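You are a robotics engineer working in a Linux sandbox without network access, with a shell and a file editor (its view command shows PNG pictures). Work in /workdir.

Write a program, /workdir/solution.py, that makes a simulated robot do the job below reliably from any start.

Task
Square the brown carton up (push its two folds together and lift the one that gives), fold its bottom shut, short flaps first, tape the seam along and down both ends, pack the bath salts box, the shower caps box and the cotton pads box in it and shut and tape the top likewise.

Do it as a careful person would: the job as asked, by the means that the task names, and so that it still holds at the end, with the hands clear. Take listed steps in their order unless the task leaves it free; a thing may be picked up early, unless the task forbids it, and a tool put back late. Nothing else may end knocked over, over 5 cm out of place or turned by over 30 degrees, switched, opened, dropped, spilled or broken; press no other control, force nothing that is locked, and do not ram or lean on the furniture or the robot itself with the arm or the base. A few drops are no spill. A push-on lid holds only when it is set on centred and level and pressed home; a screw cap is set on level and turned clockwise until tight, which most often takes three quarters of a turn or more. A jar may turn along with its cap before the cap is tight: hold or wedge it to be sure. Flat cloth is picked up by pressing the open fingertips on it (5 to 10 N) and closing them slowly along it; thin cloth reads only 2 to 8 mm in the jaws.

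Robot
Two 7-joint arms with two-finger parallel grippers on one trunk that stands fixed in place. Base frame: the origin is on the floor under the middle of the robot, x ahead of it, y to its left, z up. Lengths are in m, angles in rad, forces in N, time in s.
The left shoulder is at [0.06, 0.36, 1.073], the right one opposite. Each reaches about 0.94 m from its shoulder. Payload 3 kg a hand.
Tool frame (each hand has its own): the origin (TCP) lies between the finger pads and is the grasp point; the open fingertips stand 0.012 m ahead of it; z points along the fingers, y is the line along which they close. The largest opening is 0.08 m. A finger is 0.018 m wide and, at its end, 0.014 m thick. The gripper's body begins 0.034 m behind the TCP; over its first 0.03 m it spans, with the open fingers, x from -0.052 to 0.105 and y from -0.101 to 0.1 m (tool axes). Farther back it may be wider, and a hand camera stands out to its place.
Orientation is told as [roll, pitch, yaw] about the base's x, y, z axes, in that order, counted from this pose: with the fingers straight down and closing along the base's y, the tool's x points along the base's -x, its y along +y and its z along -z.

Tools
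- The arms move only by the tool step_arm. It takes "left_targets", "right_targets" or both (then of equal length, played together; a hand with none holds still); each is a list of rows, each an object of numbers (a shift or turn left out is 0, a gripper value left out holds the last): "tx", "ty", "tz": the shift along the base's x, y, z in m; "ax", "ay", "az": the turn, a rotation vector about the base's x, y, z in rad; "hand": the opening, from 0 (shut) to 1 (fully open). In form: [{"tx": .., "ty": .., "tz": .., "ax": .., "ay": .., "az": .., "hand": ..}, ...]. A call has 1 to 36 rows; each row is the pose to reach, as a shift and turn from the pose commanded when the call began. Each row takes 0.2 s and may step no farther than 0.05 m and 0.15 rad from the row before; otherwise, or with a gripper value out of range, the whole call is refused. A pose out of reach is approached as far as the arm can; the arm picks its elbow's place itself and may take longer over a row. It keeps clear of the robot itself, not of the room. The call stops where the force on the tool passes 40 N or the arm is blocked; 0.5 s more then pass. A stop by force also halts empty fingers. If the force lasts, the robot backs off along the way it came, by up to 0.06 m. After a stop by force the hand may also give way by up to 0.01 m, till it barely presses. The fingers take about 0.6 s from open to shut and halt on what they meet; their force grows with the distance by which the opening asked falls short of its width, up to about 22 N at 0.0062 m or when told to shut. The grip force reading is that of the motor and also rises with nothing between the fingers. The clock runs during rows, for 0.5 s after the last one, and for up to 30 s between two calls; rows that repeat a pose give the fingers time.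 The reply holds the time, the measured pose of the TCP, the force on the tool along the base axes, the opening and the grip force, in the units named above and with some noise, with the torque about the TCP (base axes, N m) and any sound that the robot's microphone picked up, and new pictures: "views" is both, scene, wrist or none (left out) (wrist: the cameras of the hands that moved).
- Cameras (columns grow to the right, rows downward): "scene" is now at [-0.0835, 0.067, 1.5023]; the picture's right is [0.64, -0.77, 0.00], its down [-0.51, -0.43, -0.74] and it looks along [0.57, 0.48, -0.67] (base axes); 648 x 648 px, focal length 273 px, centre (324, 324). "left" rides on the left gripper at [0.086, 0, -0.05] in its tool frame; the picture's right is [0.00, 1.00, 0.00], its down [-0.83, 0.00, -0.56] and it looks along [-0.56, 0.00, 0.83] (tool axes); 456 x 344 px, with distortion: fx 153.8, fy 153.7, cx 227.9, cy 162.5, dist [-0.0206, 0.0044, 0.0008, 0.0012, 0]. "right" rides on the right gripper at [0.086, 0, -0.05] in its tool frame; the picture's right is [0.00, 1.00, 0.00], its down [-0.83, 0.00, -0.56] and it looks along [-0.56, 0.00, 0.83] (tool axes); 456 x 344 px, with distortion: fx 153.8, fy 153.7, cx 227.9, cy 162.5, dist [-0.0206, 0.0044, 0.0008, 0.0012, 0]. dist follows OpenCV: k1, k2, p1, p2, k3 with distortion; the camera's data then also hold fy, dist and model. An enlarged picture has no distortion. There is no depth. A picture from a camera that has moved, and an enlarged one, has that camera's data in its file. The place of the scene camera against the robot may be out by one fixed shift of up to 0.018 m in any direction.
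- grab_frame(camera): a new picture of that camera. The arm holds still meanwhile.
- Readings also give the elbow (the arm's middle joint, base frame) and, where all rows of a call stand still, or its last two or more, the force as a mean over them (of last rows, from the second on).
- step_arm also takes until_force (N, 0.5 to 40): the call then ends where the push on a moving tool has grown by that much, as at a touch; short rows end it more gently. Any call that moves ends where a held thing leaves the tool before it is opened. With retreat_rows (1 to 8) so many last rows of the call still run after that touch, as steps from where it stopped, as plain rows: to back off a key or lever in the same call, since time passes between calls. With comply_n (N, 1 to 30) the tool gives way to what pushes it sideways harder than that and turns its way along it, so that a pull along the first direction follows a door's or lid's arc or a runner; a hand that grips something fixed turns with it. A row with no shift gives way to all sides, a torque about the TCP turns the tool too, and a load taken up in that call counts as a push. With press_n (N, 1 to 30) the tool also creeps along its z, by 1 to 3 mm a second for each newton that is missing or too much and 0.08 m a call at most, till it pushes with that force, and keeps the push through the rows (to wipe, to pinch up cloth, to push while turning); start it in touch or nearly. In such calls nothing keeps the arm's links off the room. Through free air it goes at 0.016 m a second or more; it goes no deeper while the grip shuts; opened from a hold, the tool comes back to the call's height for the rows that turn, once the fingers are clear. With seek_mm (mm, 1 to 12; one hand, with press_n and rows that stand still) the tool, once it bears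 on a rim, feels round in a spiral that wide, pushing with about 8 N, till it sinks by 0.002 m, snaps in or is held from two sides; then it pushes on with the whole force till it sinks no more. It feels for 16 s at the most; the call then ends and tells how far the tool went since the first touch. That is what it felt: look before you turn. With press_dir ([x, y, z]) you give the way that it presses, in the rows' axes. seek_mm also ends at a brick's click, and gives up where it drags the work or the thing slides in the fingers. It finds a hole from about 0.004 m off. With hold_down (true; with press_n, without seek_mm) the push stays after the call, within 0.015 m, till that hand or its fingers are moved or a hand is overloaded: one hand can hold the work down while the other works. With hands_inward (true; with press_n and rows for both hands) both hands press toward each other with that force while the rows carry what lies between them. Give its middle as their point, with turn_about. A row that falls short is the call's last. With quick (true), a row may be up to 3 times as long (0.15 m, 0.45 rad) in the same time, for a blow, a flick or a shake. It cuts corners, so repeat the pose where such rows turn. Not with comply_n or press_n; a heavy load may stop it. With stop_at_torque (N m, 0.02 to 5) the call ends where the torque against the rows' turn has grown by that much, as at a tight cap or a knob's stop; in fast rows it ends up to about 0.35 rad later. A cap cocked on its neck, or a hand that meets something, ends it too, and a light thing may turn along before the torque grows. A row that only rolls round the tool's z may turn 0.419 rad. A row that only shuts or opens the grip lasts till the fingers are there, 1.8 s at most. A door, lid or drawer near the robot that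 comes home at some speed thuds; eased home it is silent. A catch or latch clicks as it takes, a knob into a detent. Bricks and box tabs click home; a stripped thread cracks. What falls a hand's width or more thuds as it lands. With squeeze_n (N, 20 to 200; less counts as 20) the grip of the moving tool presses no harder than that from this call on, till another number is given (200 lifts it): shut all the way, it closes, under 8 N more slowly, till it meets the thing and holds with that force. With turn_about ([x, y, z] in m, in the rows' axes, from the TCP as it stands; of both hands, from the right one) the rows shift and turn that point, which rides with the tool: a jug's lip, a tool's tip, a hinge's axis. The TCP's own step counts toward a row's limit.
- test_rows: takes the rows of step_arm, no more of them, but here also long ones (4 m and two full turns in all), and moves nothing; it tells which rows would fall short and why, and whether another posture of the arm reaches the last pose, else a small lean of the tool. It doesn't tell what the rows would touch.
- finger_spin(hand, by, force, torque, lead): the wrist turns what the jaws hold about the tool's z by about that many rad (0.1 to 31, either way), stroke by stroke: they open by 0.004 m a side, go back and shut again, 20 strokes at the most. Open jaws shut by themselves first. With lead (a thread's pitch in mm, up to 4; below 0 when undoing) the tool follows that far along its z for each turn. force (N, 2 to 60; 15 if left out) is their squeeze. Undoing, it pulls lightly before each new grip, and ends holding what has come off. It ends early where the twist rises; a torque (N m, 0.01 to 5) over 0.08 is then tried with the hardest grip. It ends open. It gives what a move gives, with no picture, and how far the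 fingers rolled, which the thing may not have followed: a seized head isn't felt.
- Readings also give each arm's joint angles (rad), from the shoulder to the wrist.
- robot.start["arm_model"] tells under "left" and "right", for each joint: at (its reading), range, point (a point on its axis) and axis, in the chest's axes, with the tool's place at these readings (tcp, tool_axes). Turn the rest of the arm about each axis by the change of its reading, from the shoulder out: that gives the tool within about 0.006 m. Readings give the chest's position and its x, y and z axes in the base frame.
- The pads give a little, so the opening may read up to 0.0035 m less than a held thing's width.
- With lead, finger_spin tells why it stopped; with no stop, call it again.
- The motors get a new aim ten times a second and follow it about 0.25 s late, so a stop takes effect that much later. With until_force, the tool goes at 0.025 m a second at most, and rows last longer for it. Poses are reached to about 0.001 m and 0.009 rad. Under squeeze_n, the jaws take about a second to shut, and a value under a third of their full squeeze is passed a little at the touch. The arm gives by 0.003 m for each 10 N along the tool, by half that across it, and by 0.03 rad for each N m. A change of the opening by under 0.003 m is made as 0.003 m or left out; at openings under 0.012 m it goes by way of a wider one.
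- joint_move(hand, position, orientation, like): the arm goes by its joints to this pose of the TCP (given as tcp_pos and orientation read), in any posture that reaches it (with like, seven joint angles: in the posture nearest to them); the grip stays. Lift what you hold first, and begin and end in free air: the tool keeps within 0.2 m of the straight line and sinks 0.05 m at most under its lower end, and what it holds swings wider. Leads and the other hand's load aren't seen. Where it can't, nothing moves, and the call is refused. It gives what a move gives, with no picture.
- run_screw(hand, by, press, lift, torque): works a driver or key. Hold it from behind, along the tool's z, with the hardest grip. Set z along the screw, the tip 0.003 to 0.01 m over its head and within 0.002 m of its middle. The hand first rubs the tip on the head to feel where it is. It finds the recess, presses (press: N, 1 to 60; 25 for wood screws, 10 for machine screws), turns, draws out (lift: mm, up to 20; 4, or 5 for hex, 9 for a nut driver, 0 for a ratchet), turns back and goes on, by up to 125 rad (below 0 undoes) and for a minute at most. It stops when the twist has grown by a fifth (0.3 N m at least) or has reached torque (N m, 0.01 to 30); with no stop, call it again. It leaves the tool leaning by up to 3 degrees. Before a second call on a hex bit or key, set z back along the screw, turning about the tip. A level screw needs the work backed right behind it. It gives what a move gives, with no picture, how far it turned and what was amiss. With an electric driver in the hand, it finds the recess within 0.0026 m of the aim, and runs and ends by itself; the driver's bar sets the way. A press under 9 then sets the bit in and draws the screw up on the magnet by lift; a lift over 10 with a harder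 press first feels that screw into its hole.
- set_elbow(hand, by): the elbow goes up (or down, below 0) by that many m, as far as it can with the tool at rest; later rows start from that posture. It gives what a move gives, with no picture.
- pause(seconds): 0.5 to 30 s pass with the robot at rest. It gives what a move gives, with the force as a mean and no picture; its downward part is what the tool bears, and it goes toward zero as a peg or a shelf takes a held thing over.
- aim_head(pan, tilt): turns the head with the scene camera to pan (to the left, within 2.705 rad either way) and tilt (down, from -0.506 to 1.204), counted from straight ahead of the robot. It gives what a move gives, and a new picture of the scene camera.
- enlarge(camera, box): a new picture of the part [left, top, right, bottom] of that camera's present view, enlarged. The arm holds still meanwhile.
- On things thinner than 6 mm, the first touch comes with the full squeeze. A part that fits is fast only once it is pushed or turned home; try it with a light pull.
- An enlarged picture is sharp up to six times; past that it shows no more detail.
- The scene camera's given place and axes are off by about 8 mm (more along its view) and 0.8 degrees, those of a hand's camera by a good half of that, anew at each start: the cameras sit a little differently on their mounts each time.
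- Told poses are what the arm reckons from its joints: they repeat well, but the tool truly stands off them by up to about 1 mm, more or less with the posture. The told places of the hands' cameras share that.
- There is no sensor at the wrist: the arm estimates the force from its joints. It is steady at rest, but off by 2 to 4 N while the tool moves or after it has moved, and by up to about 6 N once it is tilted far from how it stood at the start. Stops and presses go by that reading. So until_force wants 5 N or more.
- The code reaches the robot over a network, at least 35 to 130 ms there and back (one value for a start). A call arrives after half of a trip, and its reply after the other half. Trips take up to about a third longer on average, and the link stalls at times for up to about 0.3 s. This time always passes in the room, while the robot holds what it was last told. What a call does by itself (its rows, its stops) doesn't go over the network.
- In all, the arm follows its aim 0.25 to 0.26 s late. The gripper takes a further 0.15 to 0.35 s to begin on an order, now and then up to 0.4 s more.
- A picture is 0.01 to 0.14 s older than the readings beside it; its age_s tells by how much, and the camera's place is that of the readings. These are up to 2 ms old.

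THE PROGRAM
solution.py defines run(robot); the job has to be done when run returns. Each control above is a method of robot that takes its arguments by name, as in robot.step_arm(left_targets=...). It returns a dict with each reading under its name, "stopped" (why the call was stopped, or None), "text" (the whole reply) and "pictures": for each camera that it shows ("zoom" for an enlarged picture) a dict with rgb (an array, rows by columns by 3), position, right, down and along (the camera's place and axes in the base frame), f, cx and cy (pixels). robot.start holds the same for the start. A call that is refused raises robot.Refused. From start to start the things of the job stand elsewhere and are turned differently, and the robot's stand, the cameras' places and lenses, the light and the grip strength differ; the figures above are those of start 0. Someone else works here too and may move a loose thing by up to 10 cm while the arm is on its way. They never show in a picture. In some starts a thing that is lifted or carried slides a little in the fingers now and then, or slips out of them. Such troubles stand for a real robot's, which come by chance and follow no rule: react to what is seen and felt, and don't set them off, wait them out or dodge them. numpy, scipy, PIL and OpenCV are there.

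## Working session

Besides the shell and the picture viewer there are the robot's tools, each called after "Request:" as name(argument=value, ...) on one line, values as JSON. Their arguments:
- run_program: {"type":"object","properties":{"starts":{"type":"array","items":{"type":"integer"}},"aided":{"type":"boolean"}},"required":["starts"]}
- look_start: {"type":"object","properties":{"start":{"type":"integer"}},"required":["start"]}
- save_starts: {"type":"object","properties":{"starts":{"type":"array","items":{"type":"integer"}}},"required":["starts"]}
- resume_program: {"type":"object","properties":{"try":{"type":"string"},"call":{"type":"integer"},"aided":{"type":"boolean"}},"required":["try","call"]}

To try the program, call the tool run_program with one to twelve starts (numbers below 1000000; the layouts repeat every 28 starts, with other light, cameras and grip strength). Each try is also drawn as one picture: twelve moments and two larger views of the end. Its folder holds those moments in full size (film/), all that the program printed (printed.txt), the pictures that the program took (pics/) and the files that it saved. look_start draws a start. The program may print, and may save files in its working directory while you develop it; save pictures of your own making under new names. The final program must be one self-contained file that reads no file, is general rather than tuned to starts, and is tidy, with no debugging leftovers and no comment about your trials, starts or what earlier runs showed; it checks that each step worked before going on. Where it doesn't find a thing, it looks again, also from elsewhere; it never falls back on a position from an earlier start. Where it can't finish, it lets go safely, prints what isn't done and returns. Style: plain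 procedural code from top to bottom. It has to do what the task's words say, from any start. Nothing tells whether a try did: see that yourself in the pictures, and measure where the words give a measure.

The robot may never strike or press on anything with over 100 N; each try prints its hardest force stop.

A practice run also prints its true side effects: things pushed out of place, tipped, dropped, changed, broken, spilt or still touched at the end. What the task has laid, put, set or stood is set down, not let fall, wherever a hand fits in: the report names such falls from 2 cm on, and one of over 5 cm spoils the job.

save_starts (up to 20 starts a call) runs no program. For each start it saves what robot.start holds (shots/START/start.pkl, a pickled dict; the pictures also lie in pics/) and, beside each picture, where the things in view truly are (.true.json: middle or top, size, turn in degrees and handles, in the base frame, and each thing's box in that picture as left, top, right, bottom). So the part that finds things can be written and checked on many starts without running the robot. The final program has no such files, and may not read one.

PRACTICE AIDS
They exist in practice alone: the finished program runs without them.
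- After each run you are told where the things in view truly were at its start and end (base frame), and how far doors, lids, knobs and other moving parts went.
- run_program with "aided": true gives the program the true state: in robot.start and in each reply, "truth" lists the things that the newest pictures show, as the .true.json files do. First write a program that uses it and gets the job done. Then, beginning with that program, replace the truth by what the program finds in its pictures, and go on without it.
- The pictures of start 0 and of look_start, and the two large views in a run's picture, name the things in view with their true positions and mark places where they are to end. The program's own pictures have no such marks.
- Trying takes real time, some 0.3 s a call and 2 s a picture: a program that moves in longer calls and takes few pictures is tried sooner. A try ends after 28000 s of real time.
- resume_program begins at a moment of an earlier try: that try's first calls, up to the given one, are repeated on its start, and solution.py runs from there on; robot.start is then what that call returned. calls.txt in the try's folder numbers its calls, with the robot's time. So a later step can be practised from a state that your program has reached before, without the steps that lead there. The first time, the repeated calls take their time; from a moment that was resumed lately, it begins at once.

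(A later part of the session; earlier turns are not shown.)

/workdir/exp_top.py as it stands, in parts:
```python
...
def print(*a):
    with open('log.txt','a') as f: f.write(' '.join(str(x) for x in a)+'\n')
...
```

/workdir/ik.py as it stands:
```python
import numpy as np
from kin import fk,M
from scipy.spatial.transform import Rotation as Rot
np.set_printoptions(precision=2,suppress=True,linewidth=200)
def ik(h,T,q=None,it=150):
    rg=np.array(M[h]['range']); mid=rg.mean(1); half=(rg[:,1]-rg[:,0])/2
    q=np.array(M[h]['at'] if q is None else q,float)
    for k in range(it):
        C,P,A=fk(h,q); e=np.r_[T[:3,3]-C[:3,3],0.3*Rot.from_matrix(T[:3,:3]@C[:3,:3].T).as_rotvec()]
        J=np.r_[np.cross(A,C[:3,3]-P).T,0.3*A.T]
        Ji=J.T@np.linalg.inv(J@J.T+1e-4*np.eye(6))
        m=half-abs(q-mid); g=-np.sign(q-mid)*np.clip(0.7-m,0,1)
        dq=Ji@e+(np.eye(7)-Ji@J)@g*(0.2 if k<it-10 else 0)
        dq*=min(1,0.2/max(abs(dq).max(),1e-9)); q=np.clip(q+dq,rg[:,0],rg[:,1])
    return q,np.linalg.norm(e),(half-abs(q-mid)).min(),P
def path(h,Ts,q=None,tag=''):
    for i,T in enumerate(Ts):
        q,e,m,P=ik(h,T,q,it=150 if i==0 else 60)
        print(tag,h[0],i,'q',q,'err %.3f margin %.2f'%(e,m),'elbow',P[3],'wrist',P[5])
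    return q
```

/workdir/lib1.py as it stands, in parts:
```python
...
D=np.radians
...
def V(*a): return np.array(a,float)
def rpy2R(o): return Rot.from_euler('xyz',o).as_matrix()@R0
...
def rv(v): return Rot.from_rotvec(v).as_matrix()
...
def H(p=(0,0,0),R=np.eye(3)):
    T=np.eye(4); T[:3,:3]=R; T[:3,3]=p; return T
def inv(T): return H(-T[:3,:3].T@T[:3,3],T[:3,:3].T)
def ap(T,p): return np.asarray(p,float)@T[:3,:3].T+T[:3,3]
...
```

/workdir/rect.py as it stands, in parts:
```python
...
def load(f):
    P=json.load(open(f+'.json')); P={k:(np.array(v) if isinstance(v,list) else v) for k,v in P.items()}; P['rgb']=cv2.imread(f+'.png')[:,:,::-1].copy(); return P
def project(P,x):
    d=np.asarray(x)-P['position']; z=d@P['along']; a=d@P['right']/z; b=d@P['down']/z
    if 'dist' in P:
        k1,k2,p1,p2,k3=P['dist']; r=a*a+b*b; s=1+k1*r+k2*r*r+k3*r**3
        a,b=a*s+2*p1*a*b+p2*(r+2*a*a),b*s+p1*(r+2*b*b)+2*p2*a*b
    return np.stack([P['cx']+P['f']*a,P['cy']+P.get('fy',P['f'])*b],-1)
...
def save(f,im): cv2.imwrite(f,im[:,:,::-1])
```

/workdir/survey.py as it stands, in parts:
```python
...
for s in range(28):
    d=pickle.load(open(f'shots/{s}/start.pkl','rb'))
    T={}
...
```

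```bash
cd /workdir && cat rect.py; cat dry.py | head -60; cat kin.py | head -40
```

```text
import numpy as np, json, cv2
def load(f):
    P=json.load(open(f+'.json')); P={k:(np.array(v) if isinstance(v,list) else v) for k,v in P.items()}; P['rgb']=cv2.imread(f+'.png')[:,:,::-1].copy(); return P
def project(P,x):
    d=np.asarray(x)-P['position']; z=d@P['along']; a=d@P['right']/z; b=d@P['down']/z
    if 'dist' in P:
        k1,k2,p1,p2,k3=P['dist']; r=a*a+b*b; s=1+k1*r+k2*r*r+k3*r**3
        a,b=a*s+2*p1*a*b+p2*(r+2*a*a),b*s+p1*(r+2*b*b)+2*p2*a*b
    return np.stack([P['cx']+P['f']*a,P['cy']+P.get('fy',P['f'])*b],-1)
def rectify(P,o,ex,ey,xr,yr,res=0.00025,grid=0.02):
    xs=np.arange(xr[0],xr[1],res); ys=np.arange(yr[1],yr[0],-res)
    pts=np.array(o)+xs[None,:,None]*np.array(ex)+ys[:,None,None]*np.array(ey)
    uv=project(P,pts).astype(np.float32)-0.5
    im=cv2.remap(P['rgb'],uv[...,0],uv[...,1],cv2.INTER_CUBIC)
    im=(255*(im/255.)**0.6).astype(np.uint8)
    if grid:
        ov=im.copy()
        for x in np.arange(np.ceil(xr[0]/grid),xr[1]/grid)*grid:
            c=int((x-xr[0])/res); cv2.line(ov,(c,0),(c,im.shape[0]),(255,255,255),1); cv2.putText(im,'%d'%round(x*1000),(c+2,12),0,0.45,(255,255,0),1)
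        for y in np.arange(np.ceil(yr[0]/grid),yr[1]/grid)*grid:
            c=int((yr[1]-y)/res); cv2.line(ov,(0,c),(im.shape[1],c),(255,255,255),1); cv2.putText(im,'%d'%round(y*1000),(2,c-2),0,0.45,(255,255,0),1)
        im=cv2.addWeighted(im,0.75,ov,0.25,0)
    return im
def save(f,im): cv2.imwrite(f,im[:,:,::-1])
# usage: dry.py try call  -- runs solution.py against a kinematic mock
import sys,os,pickle,numpy as np,importlib.util
sys.path.insert(0,'/workdir')
from ik import ik; from kin import fk
from scipy.spatial.transform import Rotation as Rot
R0=np.diag([-1.,1,-1])
def replies(t):
    L=[]
    with open(f'/workdir/runs/{t}/replies.pkl','rb') as f:
        try:
            while 1: L.append(pickle.load(f))
        except EOFError: pass
    return L
class Mock:
    class Refused(Exception): pass
    def __init__(s,r):
        s.r=r; s.q={h:np.array(r[h+'_joint angles']) for h in ('left','right')}; s.T={h:fk(h,s.q[h])[0] for h in s.q}; s.n=0
        s.start=s.rep()
    def rep(s):
        r=dict(s.r,stopped=None,text=''); s.n+=1
        P=dict(position=np.array([0,0,1.5]),right=np.array([0,-1.,0]),down=np.array([-.7,0,-.7]),along=np.array([.7,0,-.7]),f=273,cx=324,cy=324,rgb=np.zeros((648,648,3),np.uint8))
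        r['pictures']={k:P for k in ('scene','left','right','zoom')}
        for h in s.q: r[h+'_tcp_pos']=list(s.T[h][:3,3]); r[h+'_orientation']=list(Rot.from_matrix(s.T[h][:3,:3]@R0).as_euler('xyz')); r[h+'_joint angles']=list(s.q[h])
        return r
    def step_arm(s,**k):
        for h in s.q:
            C=s.T[h].copy(); worst=None
            for i,w in enumerate(k.get(h+'_targets',[])):
                T=np.eye(4); T[:3,3]=C[:3,3]+[w.get(a,0) for a in ('tx','ty','tz')]; T[:3,:3]=Rot.from_rotvec([w.get(a,0) for a in ('ax','ay','az')]).as_matrix()@C[:3,:3]
                s.q[h],e,m,P=ik(h,T,s.q[h],it=14); s.T[h]=T; m=min(m,s.q[h][3]-.5)-e*10
                if worst is None or m<worst[0]: worst=(m,i,s.q[h],T[:3,3])
            if worst and worst[0]<.3: print('call',s.n,h,'margin %.2f row'%worst[0],*worst[1:])
        return s.rep()
    def __getattr__(s,n): return lambda **k: s.rep()
if __name__=='__main__':
    if len(sys.argv)>2:
        L=replies(sys.argv[1]); n=len(open(f'/workdir/runs/{sys.argv[1]}/calls.txt').read().strip().split('\n')); last=int(open(f'/workdir/runs/{sys.argv[1]}/calls.txt').read().strip().split('\n')[-1].split()[0])
        r=L[int(sys.argv[2])-last-1]
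    else:
        import json
        r=pickle.load(open('/workdir/shots/14/start.pkl','rb')); r['truth']=json.load(open('/workdir/shots/14/pics/000_scene.true.json'))['things']
    os.chdir('/tmp'); sp=importlib.util.spec_from_file_location('s','/workdir/solution.py'); m=importlib.util.module_from_spec(sp); sp.loader.exec_module(m)
    M=Mock(r); m.run(M); print('dry ok',M.n,'calls')
import numpy as np, pickle
from scipy.spatial.transform import Rotation as Rot
M=pickle.load(open('/workdir/shots/14/start.pkl','rb'))['arm_model']
def skew(a): return np.array([[0,-a[2],a[1]],[a[2],0,-a[0]],[-a[1],a[0],0]])
def fk(h,q):
    m=M[h]; R=np.eye(3); t=np.array([0,0,1.073]); P=[];A=[]
    for i in range(7):
        a=np.array(m['axis'][i]); a/=np.linalg.norm(a); p=np.array(m['point'][i]); P.append(R@p+t); A.append(R@a)
        K=skew(a); d=q[i]-m['at'][i]; Ri=np.eye(3)+np.sin(d)*K+(1-np.cos(d))*K@K
        t=t+R@(p-Ri@p); R=R@Ri
    T=np.eye(4); T[:3,:3]=R@np.array(m['tool_axes']).T; T[:3,3]=R@m['tcp']+t
    return T,np.array(P),np.array(A)
if __name__=='__main__':
    np.set_printoptions(precision=4,suppress=True,linewidth=200)
    for h in ('left','right'):
        T,P,A=fk(h,np.zeros(7)); print(T[:3]); print(np.c_[P,A])
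```

```bash
cd /workdir && cat > /tmp/c1.py <<'E'
import pickle,numpy as np,cv2,sys
sys.path.insert(0,'/workdir')
from rect import *
out,sc,wide,near,T=pickle.load(open('runs/042_start9/cal.pkl','rb'))
ims=[]
for h,Tt,P in out:
    uv=project(P,Tt[:3,:3]@[.093,0,-.065]+Tt[:3,3]).astype(int)
    im=cv2.copyMakeBorder(P['rgb'],200,200,200,200,0)[uv[1]+200-110:uv[1]+310,uv[0]+200-110:uv[0]+310]
    ims.append((255*(im/255.)**.6).astype(np.uint8))
save('pics/m.png',np.vstack([np.hstack(ims[i:i+6]) for i in (0,6,12)]))
print({k:v for k,v in P.items() if k!='rgb'})
print(T['red tape gun'],T['bath salts box'],T['brown carton'])
save('pics/w.png',np.hstack([sc['rgb'],wide['rgb']]))
E
python3 /tmp/c1.py
```

```text
{'position': array([-6.3400e-02,  1.0000e-04,  1.4956e+00]), 'right': array([ 0.001, -1.   ,  0.   ]), 'down': array([-7.165e-01, -7.000e-04, -6.976e-01]), 'along': array([ 6.976e-01,  7.000e-04, -7.165e-01]), 'f': 1547.9, 'cx': -528.6, 'cy': 282.6, 'age_s': 0.029}
{'name': 'red tape gun', 'centre': [0.739, -0.299, 0.761], 'size': [0.307, 0.125, 0.058], 'yaw': 34.0, 'tilt': 0, 'foot_top_z': [0.732, 0.79], 'handles': [[0.671, -0.366, 0.761]], 'n': 28} {'name': 'bath salts box', 'centre': [0.504, 0.248, 0.757], 'size': [0.085, 0.05, 0.05], 'yaw': -14.0, 'tilt': 0, 'foot_top_z': [0.732, 0.782], 'n': 36} {'name': 'brown carton', 'centre': [0.721, 0.123, 0.734], 'size': [0.21, 0.096, 0.004], 'yaw': -85.0, 'tilt': 0, 'foot_top_z': [0.732, 0.735], 'n': 36}
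```

View /workdir/pics/m.png

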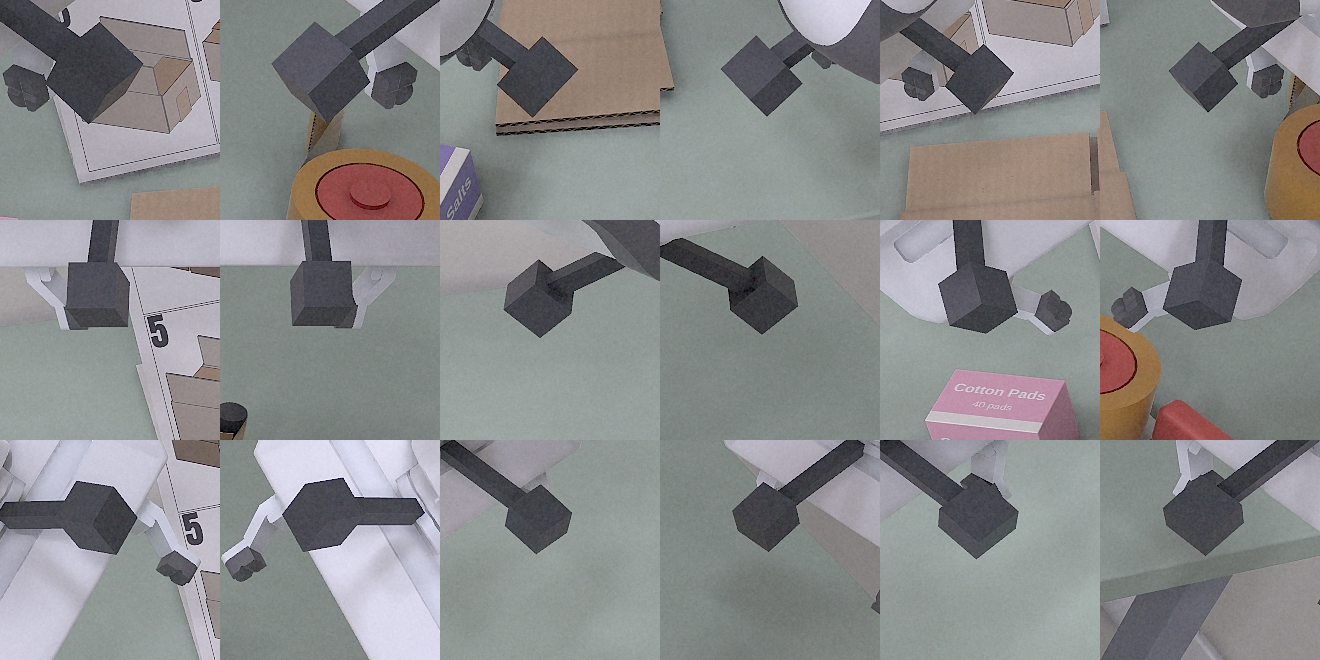

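View /workdir/pics/w.png

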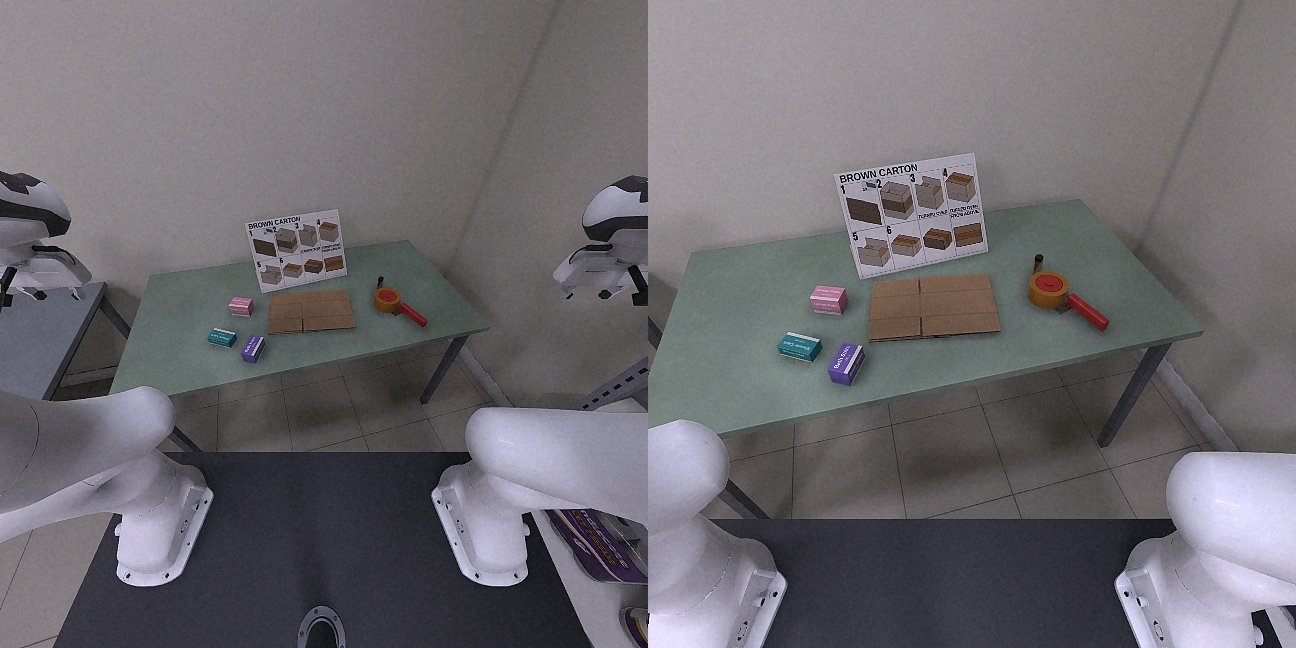

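```bash
cd /workdir && cat > /tmp/c2.py <<'E'
import pickle,numpy as np,cv2,sys,itertools
sys.path.insert(0,'/workdir')
from rect import *
from lib1 import rpy2R,H,inv,ap,rv,V,Y,D,lg
from builtins import print
from scipy.optimize import least_squares,minimize
for s in (0,3,6,9,15,20):
    r=pickle.load(open(f'shots/{s}/start.pkl','rb'))
    for h in ('left','right'):
        T=H(r[h+'_tcp_pos'],rpy2R(r[h+'_orientation'])); P=r['pictures'][h]
        print(s,ap(inv(T),P['position'])*1000,P['along']@T[:3,:3],end=' ')
    print()
C=np.array(list(itertools.product((-.5,.5),repeat=3)))
def fix(P,c):
    R=rv(c[3:6]); return dict(P,position=P['position']+c[:3],right=R@P['right'],down=R@P['down'],along=R@P['along'])
def mask(uv,shape,ss=4):
    m=np.zeros((shape[0]*ss,shape[1]*ss),np.uint8); cv2.fillConvexPoly(m,cv2.convexHull(np.round((uv*ss-.5)*16).astype(np.int32)),255,8,4)
    return cv2.resize(m,shape[::-1],interpolation=cv2.INTER_AREA).astype(np.float32)/255
def find(P,T,cen,size):
    uv=project(P,ap(T@H(cen,rv(-Y*D(34.2))),C*size)); o=np.floor(uv.min(0))-8; sh=(np.ptp(uv,axis=0)+17).astype(int)
    m=mask(uv-o,(sh[1],sh[0])); k=m-cv2.GaussianBlur(m,(0,0),2.)
    g=np.log(P['rgb'].astype(np.float32).max(2)+8)
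    s=-cv2.matchTemplate(g,k,cv2.TM_CCORR)/np.abs(k).sum()*2
    j,i=np.unravel_index(s.argmax(),s.shape)
    sub=lambda a,b,c:(a-c)/(2*(a-2*b+c))
    return project(P,ap(T,cen))+V(i+sub(*s[j,i-1:i+2]),j+sub(*s[j-1:j+2,i]))-o,s.max()
data={s:pickle.load(open(f'runs/042_start{s}/cal.pkl','rb')) for s in (6,9,15)}
cen=V(.094,0,-.063); size=V(.026,.026,.026); c={s:np.zeros(6) for s in data}
for it in range(3):
    obs={s:[find(fix(P,c[s]),T,cen,size) for h,T,P in data[s][0]] for s in data}
    def res(x): return np.concatenate([project(fix(P,x[3+6*i:9+6*i]),ap(T,x[:3]))-o[0] for i,s in enumerate(data) for (h,T,P),o in zip(data[s][0],obs[s])])
    q=least_squares(res,np.r_[cen,np.concatenate(list(c.values()))],loss='soft_l1',x_scale=.001); cen=q.x[:3]; c={s:q.x[3+6*i:9+6*i] for i,s in enumerate(data)}
    print('cen',cen*1000,'rms',np.sqrt(np.median(q.fun**2)),[x*1000 for x in c.values()])
    for a in range(3):
        L=size[a]+np.arange(-4,5)*.0005; sc=[np.mean([find(fix(P,c[9]),T,cen,np.where(np.arange(3)==a,l,size))[1] for h,T,P in data[9][0]]) for l in L]; size[a]=L[np.argmax(sc)]
    print(size,max(sc))
print(np.round(q.fun.reshape(3,-1),1)); print([np.round([o[1] for o in obs[s]],2) for s in obs])
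pickle.dump(c,open('/tmp/c.pkl','wb'))
E
python3 /tmp/c2.py
```

```text
0 [ 85.699   0.357 -49.901] [-0.562  0.002  0.827] 0 [ 84.197   0.837 -51.4  ] [-0.562 -0.     0.827] 
3 [ 86.    0.3 -50. ] [-0.564  0.002  0.826] 3 [ 84.399   0.569 -51.2  ] [-0.564  0.001  0.826] 
6 [ 85.8     0.128 -49.9  ] [-0.562  0.     0.827] 6 [ 83.7   0.8 -50.3] [-0.562 -0.001  0.827] 
9 [ 85.801   0.528 -49.9  ] [-0.562  0.002  0.827] 9 [ 84.097   0.6   -51.668] [-0.562  0.001  0.827] 
15 [ 86.001   0.228 -49.8  ] [-0.563 -0.     0.827] 15 [ 84.408   0.442 -51.265] [-0.563 -0.001  0.827] 
20 [ 86.101   0.528 -49.8  ] [-0.563 -0.     0.827] 20 [ 84.303   0.297 -51.332] [-0.563 -0.001  0.826] 
cen [ 91.443   0.272 -66.373] rms 1.7299851366012902 [array([ -5.026,  -6.173,   9.999,   1.555,  -2.904, -12.263]), array([-4.4  , -0.254, -7.938, -1.712,  9.34 , -4.733]), array([ -2.271,  -6.198, -12.045,  -5.082,   0.731,   1.977])]
[0.024 0.024 0.024] 0.8988074
cen [ 92.229  -0.015 -65.882] rms 0.2757320978057576 [array([ -9.04 ,  -2.812,   7.763,  -0.962,  -8.739, -14.573]), array([-3.54 , -5.882, -4.655,  2.217, 13.053, -0.792]), array([ -1.313,  -5.65 , -11.126,  -4.825,   2.177,   2.182])]
[0.024 0.024 0.024] 0.93462425
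cen [ 92.213  -0.029 -65.851] rms 0.2366272694375841 [array([ -9.009,  -2.682,   7.831,  -1.082,  -8.663, -14.659]), array([-3.434, -6.018, -4.512,  2.39 , 13.224, -0.755]), array([ -1.25 ,  -5.624, -10.983,  -4.787,   2.349,   2.144])]
[0.024 0.024 0.024] 0.93487096
[[ 0.3  0.1  0.1 -0.1  0.1 -0.  -0.1 -0.2  0.   0.1  0.3 -0.   0.2 -0.2 -0.2 -0.9  0.4 -0.1 -0.7  0.  -0.3  0.  -0.4  0.6 -0.5  0.6 -0.1  0.1 -0.  -0.4 -0.1 -0.2  0.   0.   1.   0.4]
 [ 0.2  0.1 -0.2 -0.4  0.7  0.1 -0.2 -0.3 -0.1 -0.5 -0.1  0.5 -0.5  0.2 -0.  -0.2 -0.1 -0.2 -0.1  0.3 -0.1 -0.3 -0.1  0.4 -0.2 -0.4  0.2  0.3  0.2  0.1  0.  -0.3  0.2  0.4  0.2  0.2]
 [-0.7 -0.4 -0.1  1.1  0.4  0.3  0.3  0.9  0.9 -0.1  0.   0.9  0.1  0.  -0.1 -0.   0.4 -0.4  0.7  0.   0.3 -0.8  0.  -0.4 -0.3 -0.5 -0.6 -0.5  0.4 -0.  -0.7  0.2 -0.6  1.1 -0.2 -0.8]]
[array([1.15, 0.68, 1.2 , 0.71, 0.96, 0.63, 0.92, 0.68, 0.93, 1.06, 1.09, 0.9 , 1.27, 1.48, 1.07, 0.96, 0.8 , 0.64], dtype=float32), array([0.98, 0.57, 1.03, 0.79, 1.15, 0.7 , 0.85, 0.74, 0.98, 1.06, 1.07, 0.98, 1.22, 1.28, 1.05, 0.94, 0.74, 0.69], dtype=float32), array([0.67, 0.82, 0.72, 0.56, 0.77, 0.71, 0.69, 0.69, 0.39, 0.99, 0.92, 0.96, 1.04, 1.08, 0.64, 0.69, 0.28, 0.6 ], dtype=float32)]
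```

```bash
cd /workdir && cat > /tmp/c3.py <<'E'
src=open('/tmp/c2.py').read()
exec(src[:src.index('for s in (0,3')]+src[src.index('C=np.array'):src.index('cen=V(.094')])
c=pickle.load(open('/tmp/c.pkl','rb')); cen=V(.0922,0,-.0659)
rows=[]
for s in data:
    out,sc,wide,near,T=data[s]
    obs=[find(fix(P,c[s]),Tt,cen,.024)[0] for h,Tt,P in out]
    G=np.array([[x,y,.735] for x in (.45,.85) for y in (-.5,0,.6)])
    for sub in ((0,6),(0,3,6),(0,5,6),(0,4,6,7),(0,2,6,8),(0,7),(0,6,7)):
        I=[2*k+j for k in sub for j in (0,1)]
        q=least_squares(lambda x:np.concatenate([project(fix(out[i][2],x),ap(out[i][1],cen))-obs[i] for i in I]),np.zeros(6),x_scale=.001)
        print(sub,'%.1f'%np.abs(project(fix(sc,q.x),G)-project(fix(sc,c[s]),G)).max().__mul__(4),end=' | ')
    print()
    ims=[]
    for n,P in near.items():
        P=fix(P,c[s]); t=T[n]; im=P['rgb'].copy(); F=H(t['centre'],rv(V(0,0,D(t['yaw']))))
        pts=C*t['size']
        if 'carton' in n: pts=C*[.238,.35,.0]+[0,0,0]; pts=np.array([[x,y,z] for x in (-.105,.035,.245) for y in (-.119,.119) for z in (-.002,.006)])
        for u,v in project(P,ap(F,pts)): cv2.circle(im,(int(u),int(v)),2,(255,255,0),-1)
        ims.append(im if 'box' not in n else im[216:432,216:432])
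    rows.append(np.hstack(ims[:2]+[np.vstack(ims[2:])]))
save('pics/m.png',np.vstack(rows[:2]))
E
python3 /tmp/c3.py
```

```text
(0, 6) 1.0 | (0, 3, 6) 0.6 | (0, 5, 6) 1.1 | (0, 4, 6, 7) 0.4 | (0, 2, 6, 8) 0.5 | (0, 7) 0.4 | (0, 6, 7) 0.4 | 
(0, 6) 0.3 | (0, 3, 6) 0.2 | (0, 5, 6) 0.3 | (0, 4, 6, 7) 0.1 | (0, 2, 6, 8) 0.1 | (0, 7) 0.4 | (0, 6, 7) 0.2 | 
(0, 6) 1.3 | (0, 3, 6) 0.9 | (0, 5, 6) 1.3 | (0, 4, 6, 7) 0.6 | (0, 2, 6, 8) 0.4 | (0, 7) 0.6 | (0, 6, 7) 0.5 | 
```

View /workdir/pics/m.png

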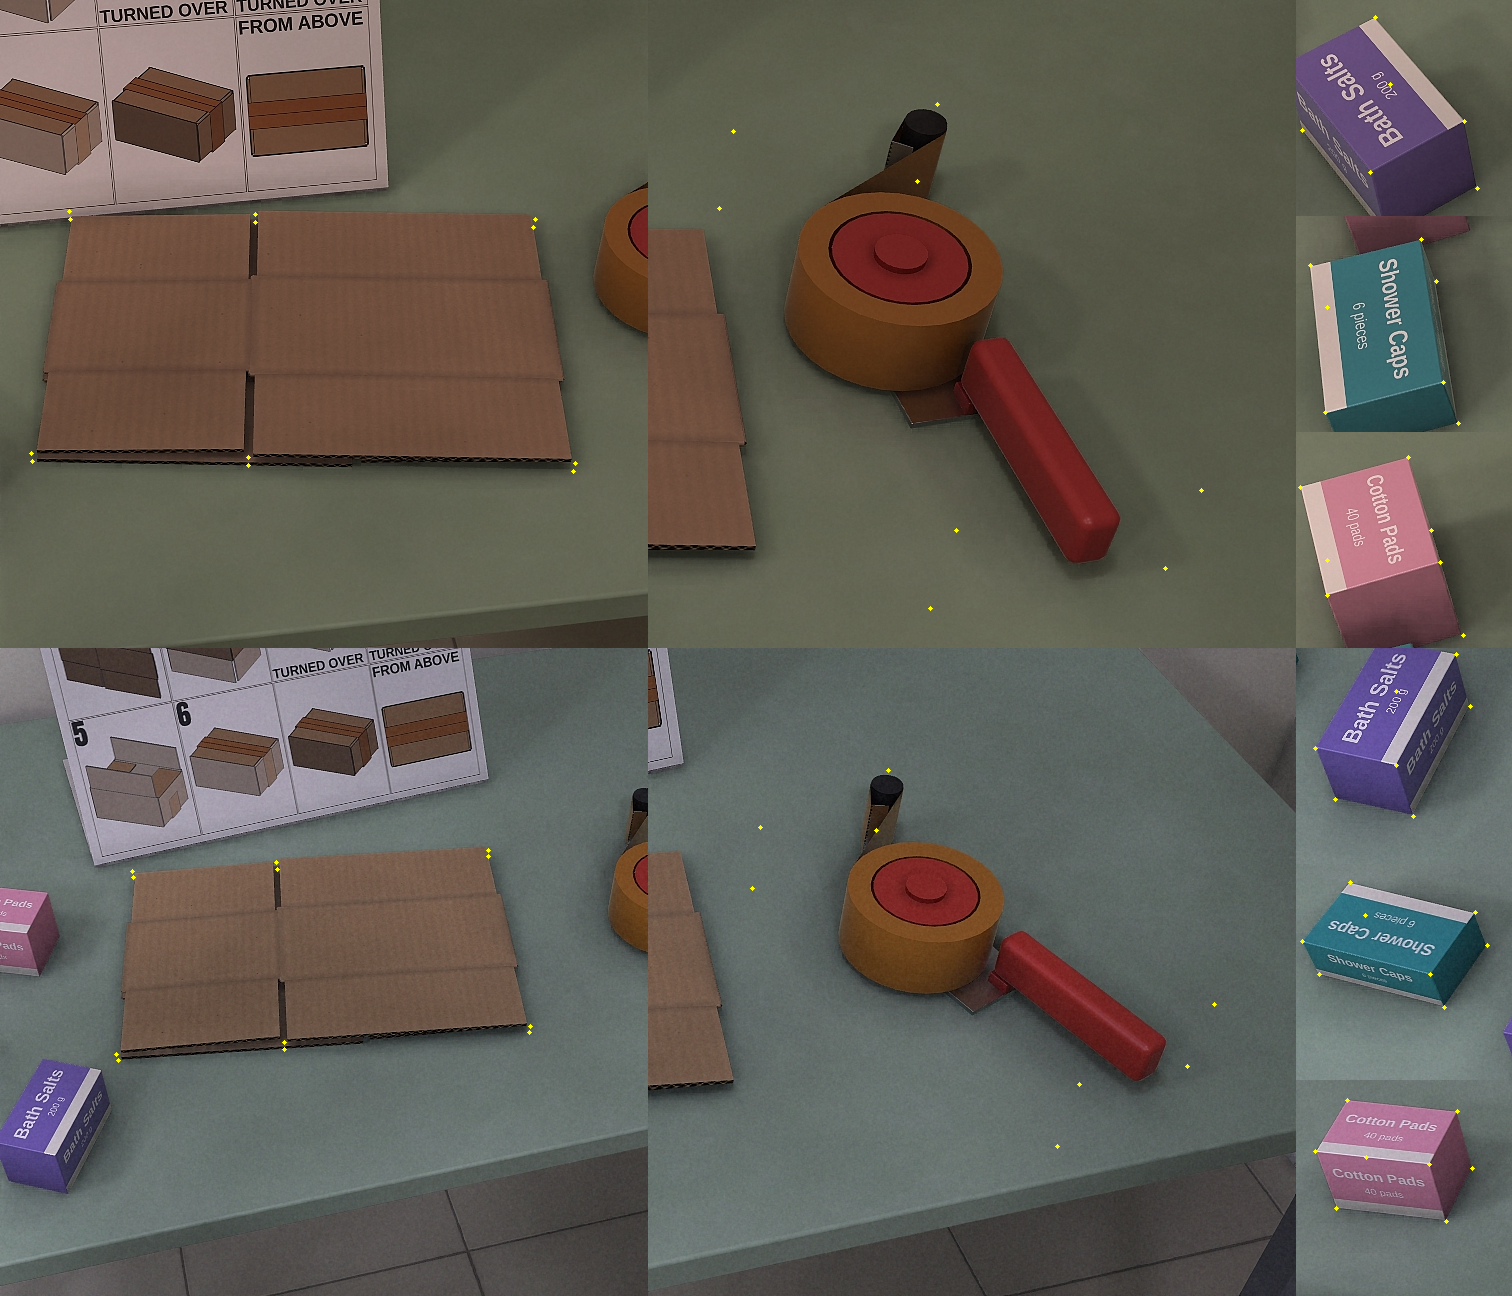

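```bash
cd /workdir && cat /tmp/lay.py; python3 -c "
from PIL import Image; print(Image.open('pics/lay.png').size)"; ls -la --time-style=full-iso runs/041_start14 runs/040_start14 | head -30; tail -3 runs/041_start14/calls.txt
```

```text
import sys; sys.path.insert(0,'/workdir')
from rect import *
ims=[]
for s in range(28):
    P=load(f'/workdir/shots/{s}/pics/000_scene'); t=json.load(open(f'/workdir/shots/{s}/pics/000_scene.true.json'))['things']
    zt=t[0]['foot_top_z'][0]
    im=rectify(P,[0,0,zt],[0,-1,0],[1,0,0],[-.9,.9],[.1,1.2],res=.0037,grid=0)
    def px(x,y): return int((.9-y)/.0037),int((1.2-x)/.0037)
    for sy in (.36,-.36): cv2.circle(im,px(.06,sy),int(.78/.0037),(255,255,0),1)
    cv2.drawMarker(im,px(.62,0),(255,0,0),0,10); cv2.putText(im,str(s),(5,25),0,.9,(255,255,255),2)
    ims.append(im)
save('/workdir/pics/lay.png',np.vstack([np.hstack(ims[i:i+4]) for i in range(0,28,4)]))
(1948, 2086)
runs/040_start14:
total 1048
drwxr-xr-x  4 agent agent   4096 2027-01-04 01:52:26.831075642 +0000 .
drwxr-xr-x 44 agent agent   4096 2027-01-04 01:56:23.519086957 +0000 ..
-rw-r--r--  1 agent agent   4711 1970-01-01 00:00:00.000000000 +0000 calls.txt
drwxr-xr-x  2 agent agent   4096 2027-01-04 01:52:26.823075641 +0000 film
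-rw-r--r--  1 agent agent 797790 1970-01-01 00:00:00.000000000 +0000 film.png
-rw-r--r--  1 agent agent   2413 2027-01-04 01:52:13.664560797 +0000 log.txt
drwxr-xr-x  2 agent agent   4096 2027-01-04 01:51:59.331905420 +0000 pics
-rw-r--r--  1 agent agent      0 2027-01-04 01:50:40.323284358 +0000 printed.txt
-rw-r--r--  1 agent agent 227199 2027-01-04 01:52:13.664560797 +0000 replies.pkl
-rw-r--r--  1 agent agent  12551 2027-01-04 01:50:40.049155969 +0000 solution.py

runs/041_start14:
total 1064
drwxr-xr-x  4 agent agent   4096 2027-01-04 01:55:22.467084038 +0000 .
drwxr-xr-x 44 agent agent   4096 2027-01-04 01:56:23.519086957 +0000 ..
-rw-r--r--  1 agent agent   5412 1970-01-01 00:00:00.000000000 +0000 calls.txt
drwxr-xr-x  2 agent agent   4096 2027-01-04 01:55:22.451084038 +0000 film
-rw-r--r--  1 agent agent 844460 1970-01-01 00:00:00.000000000 +0000 film.png
-rw-r--r--  1 agent agent   2192 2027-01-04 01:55:09.657460576 +0000 log.txt
drwxr-xr-x  2 agent agent   4096 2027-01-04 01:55:10.111002172 +0000 pics
-rw-r--r--  1 agent agent      0 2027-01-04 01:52:57.626974386 +0000 printed.txt
-rw-r--r--  1 agent agent 194484 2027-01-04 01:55:10.123083448 +0000 replies.pkl
-rw-r--r--  1 agent agent  12778 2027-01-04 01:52:57.352919437 +0000 solution.py
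266 451.8 s pause
267 453.6 s step_arm
268 453.7 s enlarge
```

View /workdir/pics/lay.png

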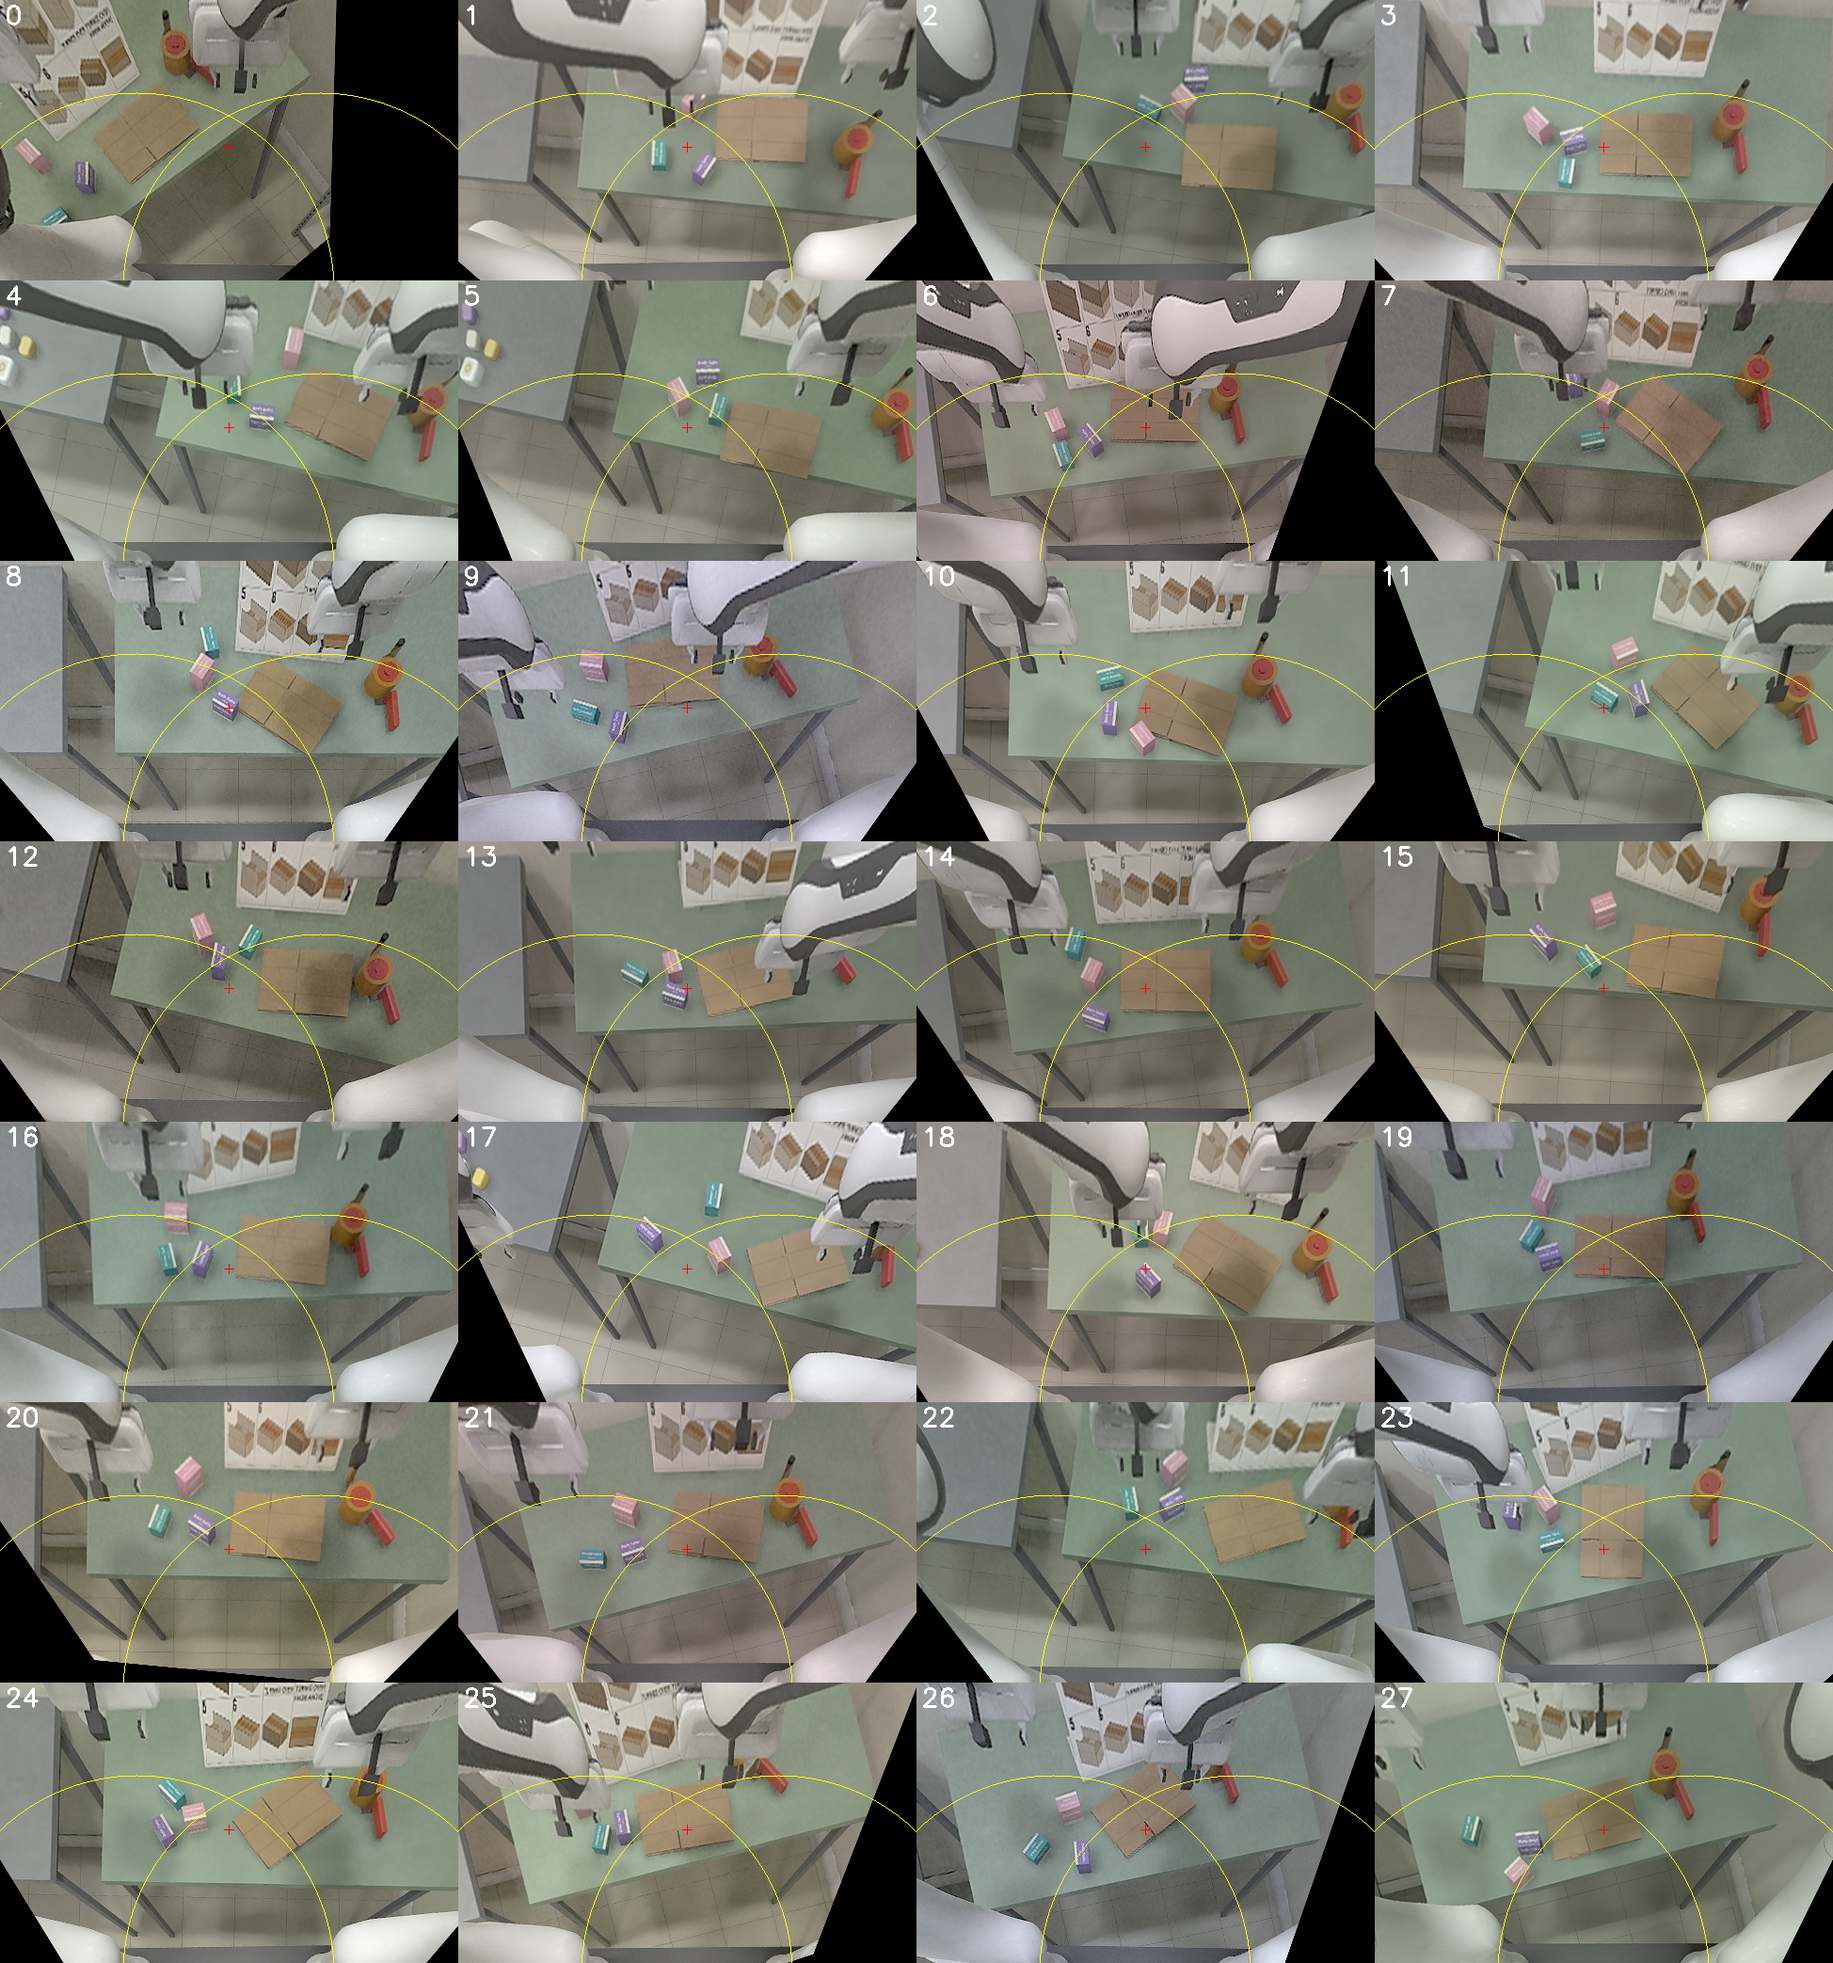

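```bash
cd /workdir && cat > /tmp/c4.py <<'E'
src=open('/tmp/c2.py').read()
exec(src[:src.index('for s in (0,3')]+src[src.index('C=np.array'):src.index('cen=V(.094')])
c=pickle.load(open('/tmp/c.pkl','rb'))
A=np.linspace(0,2*np.pi,32,endpoint=False)
def disc(x,y,z,r): return np.c_[x+r*np.cos(A),y+r*np.sin(A),np.full(32,z)]
ims=[]
for s in data:
    out,sc,wide,near,T=data[s]; P=fix(near['red tape gun'],c[s]); t=T['red tape gun']; F=H(t['centre'],rv(V(0,0,D(t['yaw']))))
    u,v=project(P,F[:3,3]).astype(int); k=2
    im=cv2.resize(P['rgb'],None,fx=k,fy=k,interpolation=cv2.INTER_CUBIC); im=(255*(im/255.)**.6).astype(np.uint8)
    for pts in (disc(.035,.0075,.024,.038),np.r_[disc(.035,.0075,.024,.055),disc(.035,.0075,-.024,.055)],disc(.1415,-.0505,.026,.012),C*[.137,.024,.036]+[-.085,-.016,0]):
        cv2.polylines(im,[cv2.convexHull(np.round((project(P,ap(F,pts))*k-.5)*16).astype(np.int32))],True,(255,255,0),1,16,4)
    im=cv2.copyMakeBorder(im,200,200,200,200,0); ims.append(im[200+k*v-480:200+k*v+480,200+k*u-330:200+k*u+350])
    print([ (x['name'],x['centre'],x['size'],x['yaw'],x['tilt'],x['foot_top_z']) for x in T.values() if 'flap' not in x['name'] and 'wall' not in x['name'] and 'box' not in x['name']])
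save('pics/m.png',np.hstack(ims[:2]))
E
python3 /tmp/c4.py; cut -c1-150 runs/013_start14/log.txt | tail -9; grep -h -i "heard" runs/03[234]_start14/log.txt | cut -c1-130 | head -20
```

```text
3 up C(-2,2,1) y-90 t0 | w84.9 b:0,0,0,0 t:0,-,0,0 | L(-363,0,208) f(0,-1,0) o32 R(49,0,173) f(-3,0,1) o32
4 up C(-2,2,1) y-90 t0 | w83.6 b:0,0,0,0 t:0,-,0,0 | L(-363,0,208) f(0,-1,0) o32 R(74,1,189) f(-2,0,0) o32
5 up C(-2,2,1) y-90 t0 | w83.6 b:0,0,0,0 t:0,-,0,0 | L(-363,0,208) f(0,-1,0) o32 R(99,1,203) f(-1,0,0) o32
7 free C(-2,2,1) y-90 t0 | w83.6 b:0,0,0,0 t:0,0,0?,0 | L(-363,0,208) f(0,-1,0) o32 R(251,0,249) f(0,0,1) o32
8 wait C(-2,2,1) y-90 t0 | w83.6 b:0,0,0,0 t:0,0,0?,0 | L(-362,0,208) f(0,-1,1) o32 R(252,0,249) f(1,0,0) o32
   [8 step_arm] heard: rip
   [9 step_arm] heard: rip
   [13 step_arm] heard: rip
   [29 step_arm] heard: snap
   [6 step_arm] heard: rip
   [14 step_arm] heard: rip
   [25 step_arm] heard: rip
   [5 step_arm] heard: snapTraceback (most recent call last):
  File "/tmp/c4.py", line 14, in <module>
    print([ (x['name'],x['centre'],x['size'],x['yaw'],x['tilt'],x['foot_top_z']) for x in T.values() if 'flap' not in x['name'] and 'wall' not in x['name'] and 'box' not in x['name']])
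                       ~^^^^^^^^^^
KeyError: 'centre'
```

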